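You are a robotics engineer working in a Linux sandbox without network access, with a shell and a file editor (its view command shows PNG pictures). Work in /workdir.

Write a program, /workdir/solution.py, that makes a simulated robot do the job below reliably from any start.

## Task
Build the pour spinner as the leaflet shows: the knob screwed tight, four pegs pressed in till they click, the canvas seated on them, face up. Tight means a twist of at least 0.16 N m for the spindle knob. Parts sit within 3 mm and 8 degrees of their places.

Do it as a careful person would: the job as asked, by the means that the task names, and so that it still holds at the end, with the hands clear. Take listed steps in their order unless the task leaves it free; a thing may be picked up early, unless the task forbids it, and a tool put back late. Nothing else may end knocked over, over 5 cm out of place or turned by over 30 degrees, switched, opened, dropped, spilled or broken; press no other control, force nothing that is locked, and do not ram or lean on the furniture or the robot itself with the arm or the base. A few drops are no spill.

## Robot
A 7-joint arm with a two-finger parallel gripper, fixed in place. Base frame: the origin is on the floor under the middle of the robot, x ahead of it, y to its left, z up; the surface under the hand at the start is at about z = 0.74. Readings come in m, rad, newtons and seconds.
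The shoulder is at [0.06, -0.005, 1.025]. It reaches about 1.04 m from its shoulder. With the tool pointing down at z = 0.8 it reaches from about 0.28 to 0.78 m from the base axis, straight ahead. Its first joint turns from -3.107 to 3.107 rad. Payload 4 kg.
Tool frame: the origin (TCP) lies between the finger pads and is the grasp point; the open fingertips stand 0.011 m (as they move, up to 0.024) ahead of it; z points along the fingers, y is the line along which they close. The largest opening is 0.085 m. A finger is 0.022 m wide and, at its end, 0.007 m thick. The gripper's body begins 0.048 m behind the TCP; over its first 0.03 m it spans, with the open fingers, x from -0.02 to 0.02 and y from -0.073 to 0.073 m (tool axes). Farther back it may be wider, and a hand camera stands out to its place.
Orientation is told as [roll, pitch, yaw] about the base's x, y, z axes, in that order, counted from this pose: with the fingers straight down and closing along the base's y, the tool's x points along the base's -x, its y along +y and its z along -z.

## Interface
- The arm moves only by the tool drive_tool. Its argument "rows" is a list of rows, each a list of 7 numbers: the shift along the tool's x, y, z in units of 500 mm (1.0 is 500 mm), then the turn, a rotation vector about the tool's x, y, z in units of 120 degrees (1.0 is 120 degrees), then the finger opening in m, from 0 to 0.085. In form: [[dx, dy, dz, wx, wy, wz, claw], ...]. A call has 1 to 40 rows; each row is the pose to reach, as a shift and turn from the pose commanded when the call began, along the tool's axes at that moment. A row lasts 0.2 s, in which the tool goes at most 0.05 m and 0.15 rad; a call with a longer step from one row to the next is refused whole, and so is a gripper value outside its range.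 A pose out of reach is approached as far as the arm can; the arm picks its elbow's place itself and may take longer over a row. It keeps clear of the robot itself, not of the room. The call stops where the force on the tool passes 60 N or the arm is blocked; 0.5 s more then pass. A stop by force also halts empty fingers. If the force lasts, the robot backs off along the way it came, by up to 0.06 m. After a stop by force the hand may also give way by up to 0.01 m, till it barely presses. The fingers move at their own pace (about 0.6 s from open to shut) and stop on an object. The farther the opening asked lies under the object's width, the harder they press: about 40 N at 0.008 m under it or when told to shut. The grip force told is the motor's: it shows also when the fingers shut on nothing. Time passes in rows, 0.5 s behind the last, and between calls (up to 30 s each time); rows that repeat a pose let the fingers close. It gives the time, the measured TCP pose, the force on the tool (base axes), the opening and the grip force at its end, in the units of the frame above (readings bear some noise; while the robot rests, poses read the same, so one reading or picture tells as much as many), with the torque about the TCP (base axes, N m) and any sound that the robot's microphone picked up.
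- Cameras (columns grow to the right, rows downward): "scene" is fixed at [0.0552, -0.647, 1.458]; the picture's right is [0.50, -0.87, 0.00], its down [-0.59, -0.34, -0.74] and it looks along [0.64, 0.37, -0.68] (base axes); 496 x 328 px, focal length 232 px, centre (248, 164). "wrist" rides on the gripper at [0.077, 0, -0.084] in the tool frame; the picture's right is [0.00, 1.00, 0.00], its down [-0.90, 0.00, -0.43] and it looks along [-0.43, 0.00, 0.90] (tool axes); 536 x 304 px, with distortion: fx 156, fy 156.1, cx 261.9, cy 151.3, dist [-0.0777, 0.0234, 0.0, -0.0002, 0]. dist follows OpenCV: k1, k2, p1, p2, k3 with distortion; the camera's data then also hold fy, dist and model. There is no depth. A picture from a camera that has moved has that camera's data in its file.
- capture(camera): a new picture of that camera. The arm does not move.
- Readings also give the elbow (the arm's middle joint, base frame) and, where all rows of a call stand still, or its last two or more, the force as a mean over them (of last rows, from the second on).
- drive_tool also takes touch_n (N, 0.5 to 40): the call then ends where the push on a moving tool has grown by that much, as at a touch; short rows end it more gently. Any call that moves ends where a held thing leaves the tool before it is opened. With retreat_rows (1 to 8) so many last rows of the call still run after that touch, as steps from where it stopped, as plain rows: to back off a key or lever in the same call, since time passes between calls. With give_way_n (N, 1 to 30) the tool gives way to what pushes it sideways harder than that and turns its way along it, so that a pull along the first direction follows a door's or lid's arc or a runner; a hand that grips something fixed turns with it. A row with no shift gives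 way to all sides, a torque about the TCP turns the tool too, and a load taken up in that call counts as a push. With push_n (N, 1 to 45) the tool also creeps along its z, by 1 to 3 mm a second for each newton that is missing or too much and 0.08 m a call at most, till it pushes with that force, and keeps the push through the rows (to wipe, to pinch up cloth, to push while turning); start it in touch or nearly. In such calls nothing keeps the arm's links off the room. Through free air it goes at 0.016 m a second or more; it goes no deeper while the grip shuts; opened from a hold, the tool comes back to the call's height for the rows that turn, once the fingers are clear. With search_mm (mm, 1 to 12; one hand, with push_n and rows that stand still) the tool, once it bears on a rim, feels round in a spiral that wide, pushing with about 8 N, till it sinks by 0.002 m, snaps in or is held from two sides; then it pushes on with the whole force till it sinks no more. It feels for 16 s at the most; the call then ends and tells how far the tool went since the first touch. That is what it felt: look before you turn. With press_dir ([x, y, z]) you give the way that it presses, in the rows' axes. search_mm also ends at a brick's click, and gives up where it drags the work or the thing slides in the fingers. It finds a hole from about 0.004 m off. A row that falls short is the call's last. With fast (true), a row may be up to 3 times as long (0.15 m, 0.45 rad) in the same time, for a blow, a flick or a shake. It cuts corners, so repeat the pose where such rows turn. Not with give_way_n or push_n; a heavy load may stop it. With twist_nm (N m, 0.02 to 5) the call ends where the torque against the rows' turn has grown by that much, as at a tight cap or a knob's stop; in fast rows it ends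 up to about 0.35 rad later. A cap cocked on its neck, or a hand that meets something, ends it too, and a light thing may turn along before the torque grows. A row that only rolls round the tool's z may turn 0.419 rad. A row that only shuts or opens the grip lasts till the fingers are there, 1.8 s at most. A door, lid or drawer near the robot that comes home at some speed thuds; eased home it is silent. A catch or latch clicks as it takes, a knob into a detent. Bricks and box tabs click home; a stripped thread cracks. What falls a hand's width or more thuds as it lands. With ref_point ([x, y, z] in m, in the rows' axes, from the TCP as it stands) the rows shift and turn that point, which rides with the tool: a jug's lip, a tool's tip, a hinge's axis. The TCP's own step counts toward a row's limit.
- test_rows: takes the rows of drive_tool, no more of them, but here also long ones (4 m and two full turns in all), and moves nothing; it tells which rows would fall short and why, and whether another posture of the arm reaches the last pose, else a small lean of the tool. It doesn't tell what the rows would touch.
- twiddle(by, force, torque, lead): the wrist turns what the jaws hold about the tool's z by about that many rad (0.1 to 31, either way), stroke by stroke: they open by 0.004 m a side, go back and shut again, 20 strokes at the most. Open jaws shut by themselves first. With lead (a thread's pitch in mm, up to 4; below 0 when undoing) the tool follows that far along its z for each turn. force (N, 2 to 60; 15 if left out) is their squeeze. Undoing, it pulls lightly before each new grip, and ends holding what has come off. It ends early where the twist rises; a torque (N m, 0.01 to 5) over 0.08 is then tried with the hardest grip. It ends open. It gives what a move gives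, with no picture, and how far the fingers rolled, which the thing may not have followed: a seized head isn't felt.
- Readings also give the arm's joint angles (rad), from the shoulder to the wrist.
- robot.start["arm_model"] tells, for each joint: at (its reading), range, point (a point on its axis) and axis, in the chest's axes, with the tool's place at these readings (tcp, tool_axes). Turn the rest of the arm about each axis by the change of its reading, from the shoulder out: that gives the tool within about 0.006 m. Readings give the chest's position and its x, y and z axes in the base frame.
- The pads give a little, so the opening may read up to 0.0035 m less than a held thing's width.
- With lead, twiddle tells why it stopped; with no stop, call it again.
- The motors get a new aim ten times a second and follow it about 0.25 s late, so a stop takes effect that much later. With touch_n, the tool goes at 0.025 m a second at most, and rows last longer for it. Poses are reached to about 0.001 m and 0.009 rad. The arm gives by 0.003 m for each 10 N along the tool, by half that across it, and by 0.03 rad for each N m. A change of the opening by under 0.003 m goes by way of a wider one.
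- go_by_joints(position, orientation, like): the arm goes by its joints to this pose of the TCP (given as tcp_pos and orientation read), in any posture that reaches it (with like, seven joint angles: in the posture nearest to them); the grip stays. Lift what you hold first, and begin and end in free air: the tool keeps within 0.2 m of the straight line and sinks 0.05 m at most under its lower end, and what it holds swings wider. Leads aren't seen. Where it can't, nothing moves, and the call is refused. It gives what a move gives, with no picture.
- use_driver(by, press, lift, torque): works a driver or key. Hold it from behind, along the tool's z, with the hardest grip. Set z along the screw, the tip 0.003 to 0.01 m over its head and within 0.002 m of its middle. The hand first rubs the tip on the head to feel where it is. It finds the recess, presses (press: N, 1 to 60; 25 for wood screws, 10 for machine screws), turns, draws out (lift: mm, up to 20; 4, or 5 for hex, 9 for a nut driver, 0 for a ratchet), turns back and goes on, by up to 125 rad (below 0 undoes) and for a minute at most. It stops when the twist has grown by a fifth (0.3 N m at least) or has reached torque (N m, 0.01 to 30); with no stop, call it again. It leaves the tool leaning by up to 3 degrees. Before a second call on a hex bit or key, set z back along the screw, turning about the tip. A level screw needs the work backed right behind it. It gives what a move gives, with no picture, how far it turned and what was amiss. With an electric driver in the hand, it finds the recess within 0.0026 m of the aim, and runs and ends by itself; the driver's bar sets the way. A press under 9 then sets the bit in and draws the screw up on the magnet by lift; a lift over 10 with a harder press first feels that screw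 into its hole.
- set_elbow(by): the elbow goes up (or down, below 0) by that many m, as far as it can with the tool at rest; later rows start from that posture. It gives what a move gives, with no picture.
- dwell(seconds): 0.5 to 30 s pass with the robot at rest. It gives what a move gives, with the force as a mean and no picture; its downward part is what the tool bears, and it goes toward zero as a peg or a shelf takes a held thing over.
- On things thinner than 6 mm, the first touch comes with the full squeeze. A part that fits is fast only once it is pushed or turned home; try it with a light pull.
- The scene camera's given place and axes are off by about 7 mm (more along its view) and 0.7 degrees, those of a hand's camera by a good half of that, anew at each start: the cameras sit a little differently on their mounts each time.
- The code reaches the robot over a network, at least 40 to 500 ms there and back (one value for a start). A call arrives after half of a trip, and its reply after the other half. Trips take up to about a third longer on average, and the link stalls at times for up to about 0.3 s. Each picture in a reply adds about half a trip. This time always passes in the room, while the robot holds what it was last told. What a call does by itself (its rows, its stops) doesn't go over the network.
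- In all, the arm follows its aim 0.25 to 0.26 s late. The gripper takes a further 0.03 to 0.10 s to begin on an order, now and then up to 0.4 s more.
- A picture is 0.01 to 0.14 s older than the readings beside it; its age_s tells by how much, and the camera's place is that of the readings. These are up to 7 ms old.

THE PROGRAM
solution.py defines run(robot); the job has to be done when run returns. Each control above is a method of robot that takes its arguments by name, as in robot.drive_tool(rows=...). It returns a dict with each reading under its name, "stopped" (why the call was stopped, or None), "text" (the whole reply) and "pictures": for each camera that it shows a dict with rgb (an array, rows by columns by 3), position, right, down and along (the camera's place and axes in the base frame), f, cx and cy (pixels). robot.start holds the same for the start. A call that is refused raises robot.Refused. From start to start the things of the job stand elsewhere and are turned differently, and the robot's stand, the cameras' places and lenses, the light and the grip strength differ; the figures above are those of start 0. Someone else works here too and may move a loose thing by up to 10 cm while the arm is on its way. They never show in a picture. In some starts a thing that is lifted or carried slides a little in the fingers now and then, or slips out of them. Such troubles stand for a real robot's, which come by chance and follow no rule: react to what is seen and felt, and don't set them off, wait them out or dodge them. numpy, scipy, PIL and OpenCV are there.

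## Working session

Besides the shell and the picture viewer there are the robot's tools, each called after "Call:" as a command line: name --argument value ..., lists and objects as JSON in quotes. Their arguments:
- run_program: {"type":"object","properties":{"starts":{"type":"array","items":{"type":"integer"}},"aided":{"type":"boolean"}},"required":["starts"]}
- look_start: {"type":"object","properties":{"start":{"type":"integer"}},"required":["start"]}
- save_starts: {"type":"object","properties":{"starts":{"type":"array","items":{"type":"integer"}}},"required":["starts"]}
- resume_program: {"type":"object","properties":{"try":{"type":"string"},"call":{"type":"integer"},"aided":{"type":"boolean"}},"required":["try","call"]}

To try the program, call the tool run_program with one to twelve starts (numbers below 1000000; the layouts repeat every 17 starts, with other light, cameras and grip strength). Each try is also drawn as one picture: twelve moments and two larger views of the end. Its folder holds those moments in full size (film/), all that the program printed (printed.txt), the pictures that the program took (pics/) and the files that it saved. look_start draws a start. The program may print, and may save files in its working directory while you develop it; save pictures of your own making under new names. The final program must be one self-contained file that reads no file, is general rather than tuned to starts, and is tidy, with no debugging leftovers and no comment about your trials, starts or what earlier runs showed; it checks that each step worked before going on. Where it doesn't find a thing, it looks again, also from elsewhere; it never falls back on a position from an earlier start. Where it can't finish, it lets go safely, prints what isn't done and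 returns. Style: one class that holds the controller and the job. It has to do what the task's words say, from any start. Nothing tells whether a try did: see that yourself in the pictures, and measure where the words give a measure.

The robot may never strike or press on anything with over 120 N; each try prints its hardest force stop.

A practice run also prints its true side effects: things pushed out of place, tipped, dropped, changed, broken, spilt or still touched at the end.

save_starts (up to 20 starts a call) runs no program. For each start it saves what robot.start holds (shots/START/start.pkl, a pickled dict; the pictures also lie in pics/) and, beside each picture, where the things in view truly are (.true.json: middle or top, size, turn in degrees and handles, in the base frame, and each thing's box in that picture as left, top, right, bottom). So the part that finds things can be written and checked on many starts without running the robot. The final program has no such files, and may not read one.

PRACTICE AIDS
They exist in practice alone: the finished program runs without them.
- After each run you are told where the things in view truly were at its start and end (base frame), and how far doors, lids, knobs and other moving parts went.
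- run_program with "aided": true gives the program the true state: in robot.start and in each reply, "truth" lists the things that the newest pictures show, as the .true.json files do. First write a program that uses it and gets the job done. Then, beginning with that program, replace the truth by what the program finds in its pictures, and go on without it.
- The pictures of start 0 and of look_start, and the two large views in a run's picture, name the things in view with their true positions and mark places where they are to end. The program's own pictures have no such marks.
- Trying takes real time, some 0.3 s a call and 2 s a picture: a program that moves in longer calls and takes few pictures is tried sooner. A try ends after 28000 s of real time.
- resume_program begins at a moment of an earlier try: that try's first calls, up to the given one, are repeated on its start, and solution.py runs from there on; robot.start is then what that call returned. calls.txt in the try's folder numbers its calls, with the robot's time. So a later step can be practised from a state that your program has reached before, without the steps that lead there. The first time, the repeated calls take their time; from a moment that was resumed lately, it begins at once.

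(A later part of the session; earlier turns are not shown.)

```bash
cd /workdir && wc -l src/*.py dev/*.py && cat src/a_geom.py src/b_shapes.py src/c_views.py
```

```text
   92 src/a_geom.py
  153 src/b_shapes.py
  184 src/c_views.py
   65 src/d_calib.py
  170 src/e_find.py
  107 src/f_plan.py
  285 src/g_ctrl.py
  326 src/h_job.py
   72 dev/ba.py
   77 dev/base.py
   37 dev/cam.py
   63 dev/dbg.py
   28 dev/lib.py
   17 dev/mont.py
   17 dev/prep.py
   46 dev/survey_exp.py
   15 dev/t1.py
   19 dev/t_find.py
    8 dev/t_obs.py
   33 dev/t_prof.py
   12 dev/t_tray.py
   16 dev/vis0.py
 1842 total
"""Builds the pour spinner: bearing, hub, both arms, collar, knob, four pegs and the canvas."""
from types import SimpleNamespace as Record

import cv2
import numpy as np
from scipy.optimize import least_squares
from scipy.spatial.transform import Rotation

UP = np.array([0.0, 0.0, 1.0])
TABLE = 0.7405
OPEN = 0.085


# ---------------------------------------------------------------- geometry

def unit(v):
    return v / np.maximum(np.linalg.norm(v, axis=-1, keepdims=True), 1e-12)


def length(v):
    return float(np.linalg.norm(v))


def wrap(angle, period=2 * np.pi):
    return (angle + period / 2) % period - period / 2


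def heading(angle):
    return np.array([np.cos(angle), np.sin(angle), 0.0])


def bearing_of(v):
    return float(np.arctan2(v[1], v[0]))


def turn(rotvec):
    return cv2.Rodrigues(np.asarray(rotvec, float))[0]


def rotvec_of(matrix):
    return Rotation.from_matrix(matrix[:3, :3]).as_rotvec()


def frame(position=(0, 0, 0), axes=np.eye(3)):
    pose = np.eye(4)
    pose[:3, :3], pose[:3, 3] = axes, position
    return pose


def upright(position, yaw=0.0):
    return frame(position, turn(yaw * UP))


def inverse(pose):
    return frame(-pose[:3, :3].T @ pose[:3, 3], pose[:3, :3].T)


def carry(pose, points):
    return np.asarray(points) @ pose[:3, :3].T + pose[:3, 3]


def shifted(pose, by):
    return frame(pose[:3, 3] + by, pose[:3, :3])


def turned(pose, rotvec, about=None):
    """The pose turned about a point (its own origin unless given)."""
    about = pose[:3, 3] if about is None else about
    spin = turn(rotvec)
    return frame(about + spin @ (pose[:3, 3] - about), spin @ pose[:3, :3])


def swing(a, b):
    """The shortest rotation vector that takes direction a to direction b."""
    axis = np.cross(a, b)
    return unit(axis) * np.arctan2(length(axis), a @ b)


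def tilt_of(pose):
    return float(np.arccos(np.clip(pose[2, 2], -1, 1)))


def hand(twist, lean=0.0, toward=0.0):
    """Tool axes: fingers down, camera on the side `twist`, then the tips leant `toward` a bearing."""
    down = np.array([heading(twist), heading(twist - np.pi / 2), -UP]).T
    return turn(lean * heading(toward - np.pi / 2)) @ down


def tip_ahead(width):
    """How far the fingertips stand ahead of the TCP at this opening."""
    return np.sqrt(0.0571 ** 2 - (width / 2 - 0.0049) ** 2) - 0.0325


# ---------------------------------------------------------------- shapes
# A shape is a set of turned walls (z0, z1, r0, r1, bore) and blocks (low corner, high corner)
# with the edges that a camera sees on it. Its origin is the middle of its underside.

def shape(walls=(), blocks=(), rings=(), lines=(), pitch=0.002):
    points, tangents = [], []
    for radius, z, *middle in rings:
        angles = np.linspace(0, 2 * np.pi, max(16, int(2 * np.pi * radius / pitch)), endpoint=False)
        spokes = np.c_[np.cos(angles), np.sin(angles), 0 * angles]
        points.append(radius * spokes + [*(middle or (0, 0)), z])
        tangents.append(np.cross(UP, spokes))
    for a, b in np.array(lines, float):
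        count = max(2, int(length(b - a) / pitch))
        points.append(a + np.outer((np.arange(count) + 0.5) / count, b - a))
        tangents.append(np.tile(unit(b - a), (count, 1)))
    size = max([np.abs(np.vstack(points)).max()] + [wall[1] for wall in walls])
    return Record(walls=walls, blocks=np.array(blocks, float), pitch=pitch, size=size,
                  points=np.vstack(points), tangents=np.vstack(tangents))


def corners(low, high):
    return np.array([[x, y, z] for x in (low[0], high[0]) for y in (low[1], high[1])
                     for z in (low[2], high[2])])


def block_lines(low, high):
    ends = corners(low, high)
    return [(ends[i], ends[i | bit]) for i in range(8) for bit in (1, 2, 4) if not i & bit]


def slab(x, y, z, rings=(), pitch=0.004):
    block = (-x / 2, -y / 2, 0), (x / 2, y / 2, z)
    return shape(blocks=[block], lines=block_lines(*block), rings=rings, pitch=pitch)


def puck(radius, height, marks=()):
    return shape(walls=[(0, height, radius, radius, 0)], pitch=0.0015,
                 rings=[(radius, 0), (radius, height)] + [(mark, height) for mark in marks])


def spinner_arm(notch_up):
    half, side, height, notch = 0.088, 0.011, 0.014, 0.0114
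    rings = [(0.00415, height, way * PEG_RADIUS, 0) for way in (-1, 1)]
    if not notch_up:
        return slab(2 * half, 2 * side, height, rings + [(0.0053, height)], 0.003)
    ends = [((-half, -side, 0), (-notch, side, height)), ((notch, -side, 0), (half, side, height))]
    middle = (-half, -side, 0), (half, side, height / 2)
    return shape(blocks=ends + [middle], lines=block_lines(*ends[0]) + block_lines(*ends[1]),
                 rings=rings + [(0.0053, height / 2)], pitch=0.003)


def crossed_arms():
    half, side, height = 0.088, 0.011, 0.014
    bars = [((-half, -side, 0), (half, side, height)), ((-side, -half, 0), (side, half, height))]
    return shape(blocks=bars, lines=block_lines(*bars[0]) + block_lines(*bars[1]), pitch=0.002,
                 rings=[(0.00415, height, *(PEG_RADIUS * heading(k * np.pi / 2))[:2]) for k in range(4)])


def peg_rack():
    bar, foot = ((-0.1, -0.016, 0), (0.1, 0.016, 0.016)), ((-0.1, -0.022, 0), (0.1, 0.022, 0.005))
    return shape(blocks=[bar, foot], lines=block_lines(*bar), pitch=0.004,
                 rings=[(0.004, 0.016, x, 0) for x in (-0.075, -0.025, 0.025, 0.075)])


PEG_RADIUS = 0.0725
TRAY_RADIUS, TRAY_FLOOR, TRAY_RIM = 0.13, 0.011, 0.032
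LEAFLET_LEAN = 0.56
SHAPES = {
    "bearing": puck(0.017, 0.011, (0.014, 0.0093, 0.005)),
    "hub": puck(0.025, 0.014, (0.005,)),
    "blue arm": spinner_arm(True),
    "orange arm": spinner_arm(False),
    "rotor": crossed_arms(),
    "collar": puck(0.0125, 0.010, (0.005,)),
    "knob": shape(walls=[(0, 0.005, 0.009, 0.009, 0), (0.005, 0.0135, 0.016, 0.016, 0),
                         (0.0135, 0.0175, 0.012, 0.012, 0)],
                  rings=[(0.016, 0.005), (0.016, 0.0135), (0.012, 0.0175)], pitch=0.0015),
    "peg": shape(walls=[(0, 0.009, 0.0038, 0.0038, 0), (0.009, 0.036, 0.008, 0.008, 0),
                        (0.036, 0.045, 0.008, 0.012, 0), (0.045, 0.055, 0.0048, 0.0036, 0)],
                 rings=[(0.0038, 0), (0.008, 0.009), (0.012, 0.045), (0.0048, 0.045), (0.0032, 0.055)],
                 pitch=0.0015),
    "canvas": slab(0.15, 0.15, 0.016),
    "rack": peg_rack(),
    "rest": slab(0.17, 0.06, 0.04),
    "leaflet": slab(0.313, 0.42, 0.004, pitch=0.008),
    "bottle": shape(walls=[(0, 0.12, 0.025, 0.025, 0), (0.12, 0.16, 0.02, 0.008, 0)],
                    rings=[(0.025, 0)], pitch=0.005),
    "tray": shape(walls=[(0, TRAY_RIM, TRAY_RADIUS, TRAY_RADIUS, 0.1265),
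                         (0, TRAY_FLOOR, TRAY_RADIUS, TRAY_RADIUS, 0),
                         (0, 0.018, 0.0215, 0.0215, 0), (0.018, 0.029, 0.0215, 0.011, 0),
                         (0.029, 0.09, 0.005, 0.0045, 0)],
                  rings=[(TRAY_RADIUS, TRAY_RIM), (0.1265, TRAY_RIM), (0.0215, 0.018)], pitch=0.004),
}


def distance_to(body, points):
    """Signed distance from points (in the shape's frame) to the shape."""
    nearest = np.full(points.shape[:-1], np.inf)
    radius, z = np.hypot(points[..., 0], points[..., 1]), points[..., 2]
    for z0, z1, r0, r1, bore in body.walls:
        across = radius - np.interp(z, (z0, z1), (r0, r1))
        across = np.maximum(across, bore - radius) if bore else across
        along = np.maximum(z0 - z, z - z1)
        outside = np.hypot(np.maximum(across, 0), np.maximum(along, 0))
        nearest = np.minimum(nearest, outside + np.minimum(np.maximum(across, along), 0))
    for low, high in body.blocks:
        over = np.maximum(low - points, points - high)
        outside = np.linalg.norm(np.maximum(over, 0), axis=-1)
        nearest = np.minimum(nearest, outside + np.minimum(over.max(-1), 0))
    return nearest


def middle_of(thing):
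    return carry(thing.pose, thing.body.points[:, 2].max() / 2 * UP)


def outline(body, pose, eye, others=()):
    """Edge points and their directions (base frame) that are in sight from `eye`."""
    local_eye = carry(inverse(pose), eye)
    points, tangents = [body.points], [body.tangents]
    away, side = np.hypot(*local_eye[:2]), bearing_of(local_eye)
    for z0, z1, r0, r1, _ in body.walls:
        grazing = (r0 + (local_eye[2] - z0) * (r1 - r0) / (z1 - z0)) / max(away, 1e-6)
        if abs(grazing) < 0.95:
            count = max(1, int((z1 - z0) / body.pitch))
            for way in (-1, 1):
                spoke = heading(side + way * np.arccos(grazing))
                a, b = r0 * spoke + z0 * UP, r1 * spoke + z1 * UP
                points.append(a + np.outer((np.arange(count) + 0.5) / count, b - a))
                tangents.append(np.tile(unit(b - a), (count, 1)))
    points, tangents = carry(pose, np.vstack(points)), np.vstack(tangents) @ pose[:3, :3].T
    sight = points[:, None] + unit(eye - points)[:, None] * np.geomspace(0.001, 0.09, 18)[:, None]
    seen = distance_to(body, carry(inverse(pose), sight)).min(1) > -0.0002
    for other, place in others:
        seen &= distance_to(other, carry(inverse(place), sight)).min(1) > -0.0002
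    return points[seen], tangents[seen]


def hand_pieces(width):
    """Convex pieces of the fingers (tool frame), each given by its corners."""
    tip, gap, pieces = tip_ahead(width), width / 2, []
    for way in (-1, 1):
        pad = corners((-0.011, gap, tip - 0.038), (0.011, gap + 0.0075, tip))
        neck = corners((-0.008, gap + 0.004, tip - 0.038), (0.008, gap + 0.014, tip - 0.02))
        heel = corners((-0.0135, gap + 0.004, tip - 0.064), (0.0135, gap + 0.029, tip - 0.046))
        link = corners((-0.02, gap + 0.001, tip - 0.052), (0.02, gap + 0.014, tip - 0.041))
        root = corners((-0.02, 0.006, -0.085), (0.02, 0.02, -0.075))
        knuckle = corners((-0.0135, 0.045, -0.095), (0.0135, 0.071, -0.078))
        pieces += [piece * (1, way, 1) for piece in
                   (pad, np.r_[neck, heel], np.r_[link, root], np.r_[heel, knuckle])]
    return pieces


# ---------------------------------------------------------------- pictures

def make_view(picture, tool=None, width=OPEN):
    """A picture with its camera; `tool` is the tool's pose if the camera rides on it."""
    u, _, vt = np.linalg.svd(np.array([picture[k] for k in ("right", "down", "along")]).T)
    rgb = picture["rgb"].astype(np.float32)
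    view = Record(rgb=rgb, tool=tool, width=width, told=frame(picture["position"], u @ vt),
                  focal=np.array([picture["f"], picture.get("fy", picture["f"])]),
                  centre=np.array([picture["cx"], picture["cy"]]),
                  dist=np.array(picture.get("dist", np.zeros(5)), float))
    return mounted(view, np.eye(4))


def mounted(view, mount):
    """Puts the camera where the mount's correction says, and masks the fingers."""
    view.camera = view.told @ mount
    view.eye = view.camera[:3, 3]
    rows, columns = view.rgb.shape[:2]
    clear = np.zeros((rows, columns), np.uint8)
    clear[2:-2, 2:-2] = 1
    if view.tool is not None:
        clear[int(0.87 * rows):] = 0
        for piece in hand_pieces(view.width):
            pixels = np.clip(project(view, carry(view.tool, piece)), -2000, 2000)
            cv2.fillConvexPoly(clear, cv2.convexHull(np.round(pixels).astype(np.int32)), 0)
    view.clear = cv2.erode(clear, np.ones((3, 3), np.uint8)).astype(np.float32)
    return view


def project(view, points, camera=None):
    camera = view.camera if camera is None else camera
    local = (points - camera[:3, 3]) @ camera[:3, :3]
    flat = np.clip(local[..., :2] / np.maximum(local[..., 2:], 1e-3), -6, 6)
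    x, y = flat[..., 0], flat[..., 1]
    k1, k2, p1, p2, k3 = view.dist
    r2 = x * x + y * y
    gain = 1 + r2 * (k1 + r2 * (k2 + r2 * k3))
    bent = np.stack([x * gain + 2 * p1 * x * y + p2 * (r2 + 2 * x * x),
                     y * gain + 2 * p2 * x * y + p1 * (r2 + 2 * y * y)], -1)
    return bent * view.focal + view.centre


def sample(image, pixels, method=cv2.INTER_LINEAR, border=cv2.BORDER_CONSTANT):
    grid = np.clip(pixels, -9, 9999).astype(np.float32)
    if grid.ndim == 2:
        return cv2.remap(image, grid[None], None, method, borderMode=border)[0]
    return cv2.remap(image, grid, None, method, borderMode=border)


def sight_lines(view, body, pose, others=()):
    """The shape's visible edge points with their pixels and edge normals in a picture."""
    points, tangents = outline(body, pose, view.eye, others)
    pixels = project(view, points)
    run = project(view, points + 0.0002 * tangents) - pixels
    keep = sample(view.clear, pixels) > 0.99 if len(points) else np.zeros(0, bool)
    share = np.minimum(np.linalg.norm(run, axis=1) / 0.0002 * body.pitch, 2.0)
    normals = unit(run)[:, ::-1] * (1, -1)
    return points[keep], pixels[keep], normals[keep], share[keep]


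def edge_profiles(view, pixels, normals, reach):
    """Contrast along each normal, less the contrast across it, at quarter-pixel steps."""
    steps = np.arange(-reach - 0.5, reach + 0.51, 0.25)
    line = pixels[:, None] + steps[:, None] * normals[:, None]
    along = 0.75 * normals[:, None, ::-1] * (1, -1)
    left, right = (sample(view.rgb, line + way * along, cv2.INTER_CUBIC, cv2.BORDER_REPLICATE)
                   for way in (-1, 1))
    middle = (left + right) / 2
    step = np.linalg.norm(middle[:, 4:] - middle[:, :-4], axis=2)
    slant = np.linalg.norm(left - right, axis=2)[:, 2:-2] / 1.5
    level = np.linalg.norm(middle, axis=2).mean(1, keepdims=True) + 40
    return steps[2:-2], step / level, slant / level


def find_edges(view, pixels, normals, reach):
    """Offset of the best edge near each pixel, and how much it is to be trusted (0 to 1)."""
    steps, step, slant = edge_profiles(view, pixels, normals, reach)
    inner = step[:, 1:-1]
    peak = (inner >= step[:, :-2]) & (inner > step[:, 2:])
    clean = np.maximum(inner - slant[:, 1:-1], 0) * peak
    best = np.argmax(np.sqrt(clean) * np.exp(-(steps[1:-1] / reach) ** 2), axis=1)
    rows = np.arange(len(pixels))
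    a, b, c = step[rows, best], step[rows, best + 1], step[rows, best + 2]
    offset = steps[best + 1] + 0.125 * np.clip((a - c) / np.minimum(a - 2 * b + c, -1e-9), -1, 1)
    strength = clean[rows, best] ** 2
    return offset, strength / (strength + 0.025 ** 2)


def fit(views, body, pose, slack, others=(), reaches=(4, 3, 2, 1.5, 1.5), about=None, axes=np.eye(3)):
    """Moves a shape onto the edges in the pictures.

    `slack` is how far it may be off: three shifts and three turns along `axes`, 0 where fixed.
    Returns its pose, the share of its outline that lies on edges, and how much outline was seen.
    """
    slack, total = np.asarray(slack, float), np.zeros(6)
    pivot = np.zeros(3) if about is None else about
    support = seen = 0.0
    for reach in reaches:
        middle, rows = carry(pose, pivot), []
        for view in views:
            points, pixels, normals, share = sight_lines(view, body, pose, others)
            if len(points) < 6:
                continue
            offset, trust = find_edges(view, pixels, normals, reach)
            pull = np.stack([((project(view, points + 1e-4 * axis) - pixels) * normals).sum(1) / 1e-4
                             for axis in axes.T], 1)
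            rows.append(np.c_[pull, np.cross((points - middle) @ axes, pull), offset, trust, share])
        if not rows:
            return Record(pose=pose, support=0.0, seen=0.0)
        rows = np.vstack(rows)
        slope, (offset, trust, share) = rows[:, :6] * slack, rows[:, 6:].T
        move = np.zeros(6)
        for scale in (reach, reach / 2, reach / 3):
            weight = share * trust / (1 + ((offset - slope @ move) / scale) ** 2) ** 2 / 2
            move = np.linalg.solve(slope.T @ (slope * weight[:, None]) + np.eye(6),
                                   slope.T @ (weight * offset) - total)
        total += move
        pose = shifted(turned(pose, axes @ (move * slack)[3:], middle), axes @ (move * slack)[:3])
        seen = share.sum()
        support = (share * trust * np.exp(-((offset - slope @ move) / 0.9) ** 2)).sum() / seen
    return Record(pose=pose, support=support, seen=seen)


def level_grid(area, height, cell):
    xs, ys = np.arange(area[0], area[1], cell), np.arange(area[2], area[3], cell)
    return np.stack([*np.meshgrid(xs, ys, indexing="ij"), np.full((len(xs), len(ys)), height)], -1)


def lay_flat(view, grid):
    """A picture laid on a level grid, and its sharpness there in pixels a cell (0 where hidden)."""
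    rows, columns = grid.shape[:2]
    cell = grid[1, 0, 0] - grid[0, 0, 0]
    i, j = np.mgrid[:rows // 4 + 2, :columns // 4 + 2]
    sparse = grid[0, 0] + np.stack([i, j, 0 * i], -1) * 4 * cell
    sharp = view.focal[0] * cell * (view.eye[2] - grid[0, 0, 2]) / ((sparse - view.eye) ** 2).sum(2)
    dense = cv2.warpAffine(np.dstack([project(view, sparse), sharp]).astype(np.float32),
                           np.diag([4.0, 4.0, 1.0])[:2], (columns, rows))
    pixels = dense[..., :2]
    flat = np.maximum(sample(view.rgb, pixels, cv2.INTER_CUBIC, cv2.BORDER_REPLICATE), 0)
    return flat, np.maximum(dense[..., 2], 0) * (sample(view.clear, pixels) > 0.99)


def overhead(views, area, height, cell=0.002):
    """The pictures laid flat on a level: mean edge direction, median colour and cover."""
    grid = level_grid(area, height, cell)
    edges, layers, weights = 0, [], []
    for view in views:
        flat, sharp = lay_flat(view, grid)
        weight = np.minimum(1.5 * cv2.erode(sharp, np.ones((3, 3), np.uint8)), 1) ** 2
        light = cv2.GaussianBlur(np.log(flat + 20), (0, 0), 0.6)
        gx, gy = (cv2.Scharr(light, -1, *way) / 32 for way in ((0, 1), (1, 0)))
        doubled = [cv2.transform(part, np.ones((1, 3))) for part in (gx * gx - gy * gy, 2 * gx * gy)]
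        edges = edges + np.array(doubled) * weight / (cv2.magnitude(*doubled) + 0.05 ** 2)
        layers.append(flat)
        weights.append(weight)
    layers, weights = np.array(layers), np.array(weights)
    cover, order = weights.sum(0), np.argsort(layers[..., 1], axis=0)
    middle = np.argmax(np.cumsum(np.take_along_axis(weights, order, 0), 0) >= cover / 2, axis=0)
    colour = np.take_along_axis(layers, np.take_along_axis(order, middle[None], 0)[..., None], 0)[0]
    return Record(grid=grid, cell=cell, colour=colour, cover=cover, edges=edges / (cover + 0.05))


def match(level, body, height, yaw=0.0):
    """How well the shape's edges at that height fit a level's edges, for every place on it."""
    on_level = (abs(body.points[:, 2] - height) < 0.0021) & (abs(body.tangents[:, 2]) < 0.1)
    points = body.points[on_level] @ turn(yaw * UP).T / level.cell
    doubled = 2 * (np.arctan2(body.tangents[on_level, 1], body.tangents[on_level, 0]) + yaw)
    half = int(np.abs(points[:, :2]).max()) + 2
    kernel = np.zeros((2 * half + 1, 2 * half + 1, 2), np.float32)
    i, j = np.round(points[:, :2] + half).astype(int).T
    np.add.at(kernel, (i, j), -np.c_[np.cos(doubled), np.sin(doubled)] / len(points))
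    return sum(cv2.filter2D(level.edges[k], -1, kernel[..., k], borderType=cv2.BORDER_CONSTANT)
               for k in (0, 1))


def peaks(score, count, apart, floor):
    score, found = score.copy(), []
    while len(found) < count and score.max() > floor:
        i, j = np.unravel_index(score.argmax(), score.shape)
        found.append((i, j))
        score[max(0, i - apart):i + apart + 1, max(0, j - apart):j + apart + 1] = -np.inf
    return found
```

```bash
cd /workdir && cat src/d_calib.py src/e_find.py src/f_plan.py
```

```text
# ---------------------------------------------------------------- calibration

def speck_tracks(views, area, tray, search, cell=0.0015, half=7):
    """Follows the table's paint specks through the pictures: rows of speck, view, pixel."""
    grid = level_grid(area, TABLE, cell)
    off_tray = np.linalg.norm(grid - tray, axis=2) > TRAY_RADIUS + 0.02
    tints, sharpness, salience = [], [], []
    for view in views:
        flat, sharp = lay_flat(view, grid)
        light = np.log(flat + 10)
        tint = light[..., ::2] - light[..., 1:2]
        blob = np.linalg.norm(cv2.GaussianBlur(tint, (0, 0), 1.5) - cv2.GaussianBlur(tint, (0, 0), 5), axis=2)
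        tints.append(np.dstack([tint, light[..., 1] / 2]))
        sharpness.append(cv2.erode(sharp, np.ones((2 * half + 3,) * 2, np.uint8)) * off_tray * 0.002 / cell)
        salience.append(blob * (blob == cv2.dilate(blob, np.ones((11, 11), np.uint8))))
    sharpness, span = np.array(sharpness), half + search
    best = sharpness.argmax(0)
    score = np.take_along_axis(np.array(salience), best[None], 0)[0] * ((sharpness > 0.4).sum(0) >= 3)
    score[:span] = score[-span:] = score[:, :span] = score[:, -span:] = 0
    rows = []
    for speck, (i, j) in enumerate(peaks(score, 160, half, 0.06)):
        patch = tints[best[i, j]][i - half:i + half + 1, j - half:j + half + 1]
        track = []
        for k in np.flatnonzero(sharpness[:, i, j] > 0.4):
            fits = cv2.matchTemplate(tints[k][i - span:i + span + 1, j - span:j + span + 1],
                                     patch, cv2.TM_CCOEFF_NORMED)
            a, b = np.unravel_index(fits.argmax(), fits.shape)
            if fits[a, b] > 0.85 and 0 < min(a, b) and max(a, b) < 2 * search:
                fine = [(low - high) / (2 * (low - 2 * fits[a, b] + high) - 1e-9) for low, high in
                        ((fits[a - 1, b], fits[a + 1, b]), (fits[a, b - 1], fits[a, b + 1]))]
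                spot = grid[i, j] + cell * np.array([a - search + fine[0], b - search + fine[1], 0])
                track.append((speck, k, *project(views[k], spot), sharpness[k, i, j]))
        rows += track if len(track) >= 3 else []
    return np.array(rows).reshape(-1, 5)


def solve_mount(views, tracks):
    """The camera mount's correction that makes all sightings of each speck agree."""
    speck, seen_in, sharp = tracks[:, 0].astype(int), tracks[:, 1].astype(int), tracks[:, 4]
    lens = np.diag([*views[0].focal, 1.0])
    lens[:2, 2] = views[0].centre
    flat = cv2.undistortPointsIter(tracks[:, None, 2:4].copy(), lens, views[0].dist, None, None, (3, 30, 1e-9))
    rays = np.c_[flat[:, 0], np.ones(len(tracks))]
    told = np.array([view.told for view in views])[seen_in]
    slack = np.array([0.005, 0.005, 0.006, 0.01, 0.01, 0.01, 0.001])

    def mount(x):
        return frame(x[:3] * slack[:3], turn(x[3:6] * slack[3:6]))

    def misses(x):
        cameras = told @ mount(x)
        ways, eyes = np.einsum("nij,nj->ni", cameras[:, :3, :3], rays), cameras[:, :3, 3]
        hits = (eyes + ways * ((TABLE + x[6] * slack[6] - eyes[:, 2]) / ways[:, 2])[:, None])[:, :2]
        mass = weight * sharp ** 2
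        mean = np.stack([np.bincount(speck, mass * h) for h in hits.T], 1)[speck]
        return (hits - mean / np.bincount(speck, mass)[speck, None]) * sharp[:, None] / 0.0005

    x, weight = np.zeros(7), np.ones(len(tracks))
    for scale in (16, 8, 4, 2, 1.5, 1.5):
        x = least_squares(lambda x: np.r_[(misses(x) * np.sqrt(weight)[:, None]).ravel(), x], x, max_nfev=4).x
        miss = np.linalg.norm(misses(x), axis=1)
        weight = 1 / (1 + (miss / scale) ** 2) ** 2
    return mount(x)


# ---------------------------------------------------------------- finding things

def ring_of(radius, z):
    return np.array([radius * heading(a) + z * UP for a in np.arange(12) * np.pi / 6])


def row_of(xs, ys, z):
    return np.array([[x, y, z] for x in xs for y in ys])


def lying(position, yaw):
    """A peg on its side, its middle over `position` and its nub toward `yaw`."""
    axes = turn(yaw * UP) @ turn([0, np.radians(83.7), 0])
    return frame(position + 0.007 * UP - 0.0275 * heading(yaw), axes)


def peg_profile():
    half = [(0, 0.0038), (0.009, 0.0038), (0.009, 0.008), (0.036, 0.008), (0.045, 0.012),
            (0.045, 0.0048), (0.055, 0.0036)]
    path = [(z - 0.0275, r, 0.01) for z, r in half + [(z, -r) for z, r in half[::-1]] + half[:1]]
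    return shape(lines=list(zip(path, path[1:])), pitch=0.0015)


def look_of(name, level, face, tint, least, yaws=(0.0,), drawn=None, pose=upright, beside=None):
    """How a thing shows: the height of its clearest edges, spots on its top and their tint,
    the least score that counts, the turns to try, and spots beside it that are darker."""
    return Record(name=name, level=level, face=face, tint=tint, least=least, yaws=yaws,
                  drawn=drawn or SHAPES[name], pose=pose, beside=beside)


HALF_TURN = np.arange(45) * np.pi / 45
ARM_FACE = row_of((-0.06, -0.04, -0.02, 0.02, 0.04, 0.06), (-0.004, 0.004), 0.014)
PEG_AXIS = np.outer((0.014, 0.02, 0.026, 0.032, 0.038), UP)
LOOKS = {
    "bearing": look_of("bearing", 0.011, ring_of(0.0117, 0.011), "red", 0.38),
    "hub": look_of("hub", 0.014, ring_of(0.017, 0.014), "black", 0.45),
    "blue arm": look_of("blue arm", 0.014, ARM_FACE, "blue", 0.5, HALF_TURN),
    "orange arm": look_of("orange arm", 0.014, ARM_FACE, "orange", 0.5, HALF_TURN),
    "collar": look_of("collar", 0.010, ring_of(0.009, 0.010), "brass", 0.42),
    "knob": look_of("knob", 0.012, ring_of(0.009, 0.0175), "black", 0.48),
    "peg": look_of("peg", 0.045, ring_of(0.0085, 0.045), "white", 0.38),
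    "lying peg": look_of("peg", 0.010, PEG_AXIS, "white", 0.28, np.arange(30) * np.pi / 15, peg_profile(),
                         lying, np.r_[PEG_AXIS[:4] + (0, 0.013, 0), PEG_AXIS[:4] - (0, 0.013, 0)]),
    "canvas": look_of("canvas", 0.016, row_of((-0.05, 0, 0.05), (-0.05, 0, 0.05), 0.016), "white", 0.55,
                      HALF_TURN[:23]),
    "rack": look_of("rack", 0.016, row_of((-0.09, -0.05, 0, 0.05, 0.09), (-0.008, 0.008), 0.016), "wood", 0.45,
                    HALF_TURN),
}


def above(value, low, high):
    return np.clip((value - low) / (high - low), 0, 1)


def tint_match(colour, tint):
    """How well colours (as multiples of the bare table's) fit a tint, from 0 to 1."""
    r, g, b = np.moveaxis(np.log(np.maximum(colour, 0) + 0.04), -1, 0)
    vivid = np.maximum(np.maximum(r, g), b) - np.minimum(np.minimum(r, g), b)
    if tint == "red":
        return above(r - g, 0.08, 0.3) * above(g - b, 0.7, 0.35)
    if tint == "black":
        return above(g, -0.25, -0.65) * above(vivid, 0.7, 0.4)
    if tint == "blue":
        return above(b - r, 0.35, 0.7) * above(g - r, 0.1, 0.3)
    if tint == "orange":
        return above(r - g, 0.2, 0.42) * above(r - b, 0.45, 0.8)
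    if tint == "brass":
        return above(g - b, 0.15, 0.45) * above(r - g, 0.65, 0.4) * above(r - g, -0.15, 0)
    if tint == "wood":
        return above(r - b, 0.15, 0.35) * above(r - g, 0.5, 0.3)
    if tint == "vivid":
        return above(vivid, 0.7, 1.1)
    return above(vivid, 0.45, 0.25) * above(g, -1.3, -0.7)


def colours_at(views, points):
    pixels = [project(view, points) for view in views]
    return np.vstack([sample(view.rgb, p)[sample(view.clear, p) > 0.99] for view, p in zip(views, pixels)])


def face_tint(views, look, pose, grey):
    """How well the thing's top has its colour in the pictures that show it."""
    colours = colours_at(views, carry(pose, look.face))
    if len(colours) < 3:
        return 0.0
    tint = float(tint_match(colours / grey, look.tint).mean())
    if look.beside is not None:
        beside = colours_at(views, carry(pose, look.beside))
        tint *= above(np.log((colours.mean() + 9) / (beside.mean() + 9)), 0.02, 0.15) if len(beside) else 0
    return tint


def nearest_views(views, point, count):
    """The pictures that show a point from nearest."""
    showing = [view for view in views if sample(view.clear, project(view, point[None]))[0] > 0.99]
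    return sorted(showing, key=lambda view: length(view.eye - point))[:count]


def mean_over(level, image, points):
    """For every place on a level, the image's mean at these points around it."""
    spots = np.round(points[:, :2] / level.cell).astype(int)
    half = np.abs(spots).max()
    padded = cv2.copyMakeBorder(image, half, half, half, half, cv2.BORDER_REPLICATE)
    return sum(padded[i:i + image.shape[0], j:j + image.shape[1]] for i, j in spots + half) / len(spots)


def candidates(views, look, area, floor, grey, count, allowed=None):
    """Things of one look that stand on a floor within an area, fitted and rated, the best first."""
    level = overhead(views, area, floor + look.level)
    tinted = tint_match(level.colour / grey, look.tint).astype(np.float32)
    light = np.log(level.colour[..., 1] + 9)
    best, best_yaw = np.zeros(tinted.shape), np.zeros(tinted.shape)
    for yaw in look.yaws:
        pose = look.pose(np.zeros(3), yaw)
        colour = mean_over(level, tinted, carry(pose, look.face))
        if look.beside is not None:
            colour *= above(mean_over(level, light, carry(pose, look.face))
                            - mean_over(level, light, carry(pose, look.beside)), 0.02, 0.15)
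        score = match(level, look.drawn, look.level, yaw) * (0.15 + 0.85 * colour)
        best_yaw[score > best] = yaw
        best = np.maximum(best, score)
    if allowed is not None:
        best *= allowed(level.grid)
    found = []
    for spot in peaks(best, count, 8, 0.12):
        showing = nearest_views(views, level.grid[spot], 5) or views
        start = look.pose(np.array([*level.grid[spot][:2], floor]), best_yaw[spot])
        result = fit(showing, SHAPES[look.name], start, (0.003, 0.003, 0, 0, 0, 0.1 * (len(look.yaws) > 1)),
                     reaches=(2.5, 2, 1.5))
        score = np.sqrt(result.support * best[spot] * face_tint(showing, look, result.pose, grey))
        found.append(Record(body=SHAPES[look.name], look=look, pose=result.pose, floor=floor, score=score))
    return sorted(found, key=lambda thing: -thing.score)


def find_tray(views, area):
    level = overhead(views, area, TABLE + TRAY_RIM, 0.005)
    for spot in peaks(match(level, SHAPES["tray"], TRAY_RIM), 1, 1, 0.55):
        start = upright([*level.grid[spot][:2], TABLE])
        return fit(views, SHAPES["tray"], start, (0.01, 0.01, 0, 0, 0, 0)).pose
    return None


def find_leaflet(views, tray):
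    """The leaflet that leans behind the tray, found by its long lower edge."""
    x, y = tray[:2]
    level = overhead(views, (x + TRAY_RADIUS, x + 0.34, y - 0.45, y + 0.45), TABLE + 0.004, 0.003)
    foot = shape(lines=[((0, -0.21, 0), (0, 0.21, 0))], pitch=0.003)
    found = []
    for yaw in np.arange(-0.2, 0.21, 0.0125):
        score = match(level, foot, 0, yaw)
        found += [(score[spot], yaw, level.grid[spot]) for spot in peaks(score, 1, 1, 0.25)]
    fits = []
    for _, yaw, middle in sorted(found, key=lambda entry: -entry[0])[:2]:
        for aside in np.arange(-0.03, 0.031, 0.01):
            start = upright(middle, yaw) @ frame((0, aside, 0), turn([0, LEAFLET_LEAN - np.pi / 2, 0]))
            fits.append(fit(nearest_views(views, middle, 4) or views, SHAPES["leaflet"],
                            start @ frame((0.1565, 0, -0.004)), (0.01, 0.01, 0, 0, 0, 0.03), reaches=(4, 3, 2)))
    return max(fits, key=lambda result: result.support).pose if fits else None


def find_bottles(views, area, grey):
    """The paint bottles: vivid patches wider than any part, each standing at its patch's near end."""
    level = overhead(views, area, TABLE + 0.01, 0.004)
    vivid = ((tint_match(level.colour / grey, "vivid") > 0.5) & (level.cover > 0.1)).astype(np.uint8)
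    wide = cv2.erode(vivid, cv2.getStructuringElement(cv2.MORPH_ELLIPSE, (9, 9)), borderValue=0)
    count, labels = cv2.connectedComponents(wide)
    feet = [min(level.grid[labels == label], key=lambda p: length(p[:2])) for label in range(1, count)]
    return [upright([*foot[:2] + 0.01 * unit(foot[:2]), TABLE]) for foot in feet]


# ---------------------------------------------------------------- reach, room and grips

UPPER_ARM, FOREARM, WRIST_TO_TCP, FULL_STRETCH = 0.4208, 0.3143, 0.3095, 0.730


def hand_cloud(width):
    """Points on the hand (tool frame): the pads, and all the rest with camera and wrist."""
    tip = tip_ahead(width)
    pad = np.array([[x, width / 2 + y, tip - z] for x in np.linspace(-0.011, 0.011, 5)
                    for y in (0, 0.007) for z in (0, 0.005, 0.01, 0.016, 0.023, 0.03, 0.037)])
    camera = corners((0.035, -0.03, -0.125), (0.097, 0.03, -0.075))
    rest = [(piece[i] + piece[j]) / 2 for piece in hand_pieces(width)[1:4] + [camera * (1, 1, 1)]
            for i in range(len(piece)) for j in range(i % 2, i + 1, 2)]
    rest += [point for z, radius in ((-0.075, 0.038), (-0.11, 0.042), (-0.15, 0.046), (-0.2, 0.048),
                                     (-0.26, 0.05), (-0.31, 0.06)) for point in ring_of(radius, z)]
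    rest = np.unique(np.round(np.r_[rest, np.array(rest) * (1, -1, 1)] / 0.003), axis=0) * 0.003
    return np.r_[pad, pad * (1, -1, 1)], rest


def posture(shoulder, tool):
    """With the elbow up: the stretch from shoulder to wrist, the wrist's bend and the hand's roll."""
    span = tool[:3, 3] - WRIST_TO_TCP * tool[:3, 2] - shoulder
    stretch, along = length(span), unit(span)
    across = unit(np.cross(UP, along))
    cosine = np.clip((UPPER_ARM ** 2 + stretch ** 2 - FOREARM ** 2) / (2 * UPPER_ARM * stretch), -1, 1)
    forearm = unit(span - UPPER_ARM * (cosine * along + np.sqrt(1 - cosine ** 2) * np.cross(along, across)))
    hinge = unit(np.cross(forearm, tool[:3, 2]))
    hinge = hinge if hinge @ across > -0.5 else -hinge
    roll = np.arctan2(np.cross(hinge, tool[:3, 1]) @ tool[:3, 2], -hinge @ tool[:3, 1])
    return stretch, float(np.arccos(np.clip(forearm @ tool[:3, 2], -1, 1))), float(roll)


def strain(shoulder, tool):
    """How awkward a pose is for the arm: 0 at ease, infinite out of reach."""
    stretch, bend, roll = posture(shoulder, tool)
    if not 0.26 < stretch < FULL_STRETCH or bend > 2.0 or abs(roll) > 2.75:
        return np.inf
    return float(above(stretch, 0.70, 0.74) + above(stretch, 0.34, 0.24) + above(bend, 0.35, 0)
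                 + above(bend, 1.8, 2.1) + 0.06 * roll ** 2 + above(abs(roll), 2.2, 2.9))


def between(start, goal, share, long_way=False):
    """The pose part of the way from start to goal, with lean and twist blended apart."""
    leans = [swing(-UP, pose[:3, 2]) for pose in (start, goal)]
    first, last = (bearing_of(turn(-lean) @ pose[:3, 0]) for lean, pose in zip(leans, (start, goal)))
    twist = wrap(last - first)
    twist -= 2 * np.pi * np.sign(twist) * long_way
    return frame(start[:3, 3] + share * (goal - start)[:3, 3],
                 turn(leans[0] + share * (leans[1] - leans[0])) @ hand(first + share * twist))


def steps(start, goal, pace=0.045, long_way=False):
    """Poses from start to goal, each within one row of the one before."""
    probes = [between(start, goal, share, long_way) for share in np.linspace(0, 1, 9)]
    angle = 8 * max(length(rotvec_of(inverse(a) @ b)) for a, b in zip(probes, probes[1:]))
    count = int(max(length((goal - start)[:3, 3]) / pace, angle / 0.135)) + 1
    return [between(start, goal, (k + 1) / count, long_way) for k in range(count)]


def backed(tool, by):
    return shifted(tool, -by * tool[:3, 2])


def grip_at(point, axes, on_pad, width, spare, floor, cost):
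    """A grip that has `point` at a spot on the pads (across, from the tip), clear of the floor."""
    tool = frame(point - axes @ (on_pad[0], 0, tip_ahead(width) - on_pad[1]), axes)
    tips = [(x, way * (w / 2 + y), tip_ahead(w)) for x in (-0.011, 0.011) for way in (-1, 1)
            for y in (0, 0.007) for w in (width, width + 2 * spare)]
    rise = max(0.0, floor + 0.0015 - carry(tool, tips)[:, 2].min())
    return Record(tool=shifted(tool, rise * UP), width=width, opening=width + 2 * spare, askew=abs(axes[2, 1]) > 0.05,
                  cost=cost + 120 * max(0.0, 0.008 - spare))


def grips_for(thing):
    """The ways to take a thing that suit its shape, each with a cost; not yet checked for room."""
    name, pose, floor = thing.look.name, thing.pose, thing.floor
    leans, twists = np.radians([0, 8, 16, 24, 32, 40, -8, -16, -24]), np.arange(24) * np.pi / 12
    if name.endswith("arm"):
        for way, spare in ((way, spare) for way in (0, np.pi) for spare in (0.008, 0.004)):
            twist = bearing_of(pose[:3, 0]) + way
            for offset, lean, roll in ((o, a, b) for o in (0.028, 0.045, -0.028, -0.045) for a in leans
                                       for b in (0, -0.2, 0.2)):
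                axes = turn(roll * heading(twist)) @ hand(twist, lean, twist)
                point = pose[:3, 3] - (offset + 0.012 * np.sign(offset) * abs(lean)) * heading(twist)
                yield grip_at(point, axes, (0, 0), 0.022, spare, floor,
                              1.5 * abs(lean) + 15 * abs(roll) + 0.7 * (offset < 0) + 0.8 * (abs(offset) > 0.03))
    elif thing.look is LOOKS["lying peg"]:
        for way, lean, roll, spare in ((w, a, b, s) for w in (0, np.pi) for a in np.radians(range(-40, 51, 10))
                                       for b in (0, -0.25, 0.25) for s in (0.008, 0.004)):
            twist = bearing_of(pose[:3, 2]) + way
            axes = turn(roll * heading(twist)) @ hand(twist, lean, twist)
            toward_pin = -axes[:, 2] @ pose[:3, 2]
            along = 0.022 - 0.016 * max(0.0, toward_pin) if toward_pin > 0 else 0.021 - 0.008 * toward_pin
            yield grip_at(carry(pose, along * UP) - 0.004 * UP, axes, (-0.011 * np.sin(lean), 0), 0.016, spare,
                          floor, 2 * abs(roll) + 2 * abs(toward_pin - 0.7))
    elif name == "peg":
        for twist, lean, spare in ((t, a, s) for t in twists for a in np.r_[leans, 0.84, 0.96]
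                                   for s in (0.008, 0.004)):
            yield grip_at(carry(pose, 0.0445 * UP), hand(twist, lean, twist), (0, 0.011), 0.024, spare, floor,
                          1.5 * abs(lean))
    else:
        width = 2 * max(wall[2] for wall in thing.body.walls)
        for twist, lean, spare in ((t, a, s) for t in twists for a in leans for s in (0.009, 0.004)):
            yield grip_at(pose[:3, 3], hand(twist, lean, twist), (-0.011 * np.sin(lean), 0), width, spare, floor,
                          1.5 * abs(lean))
```

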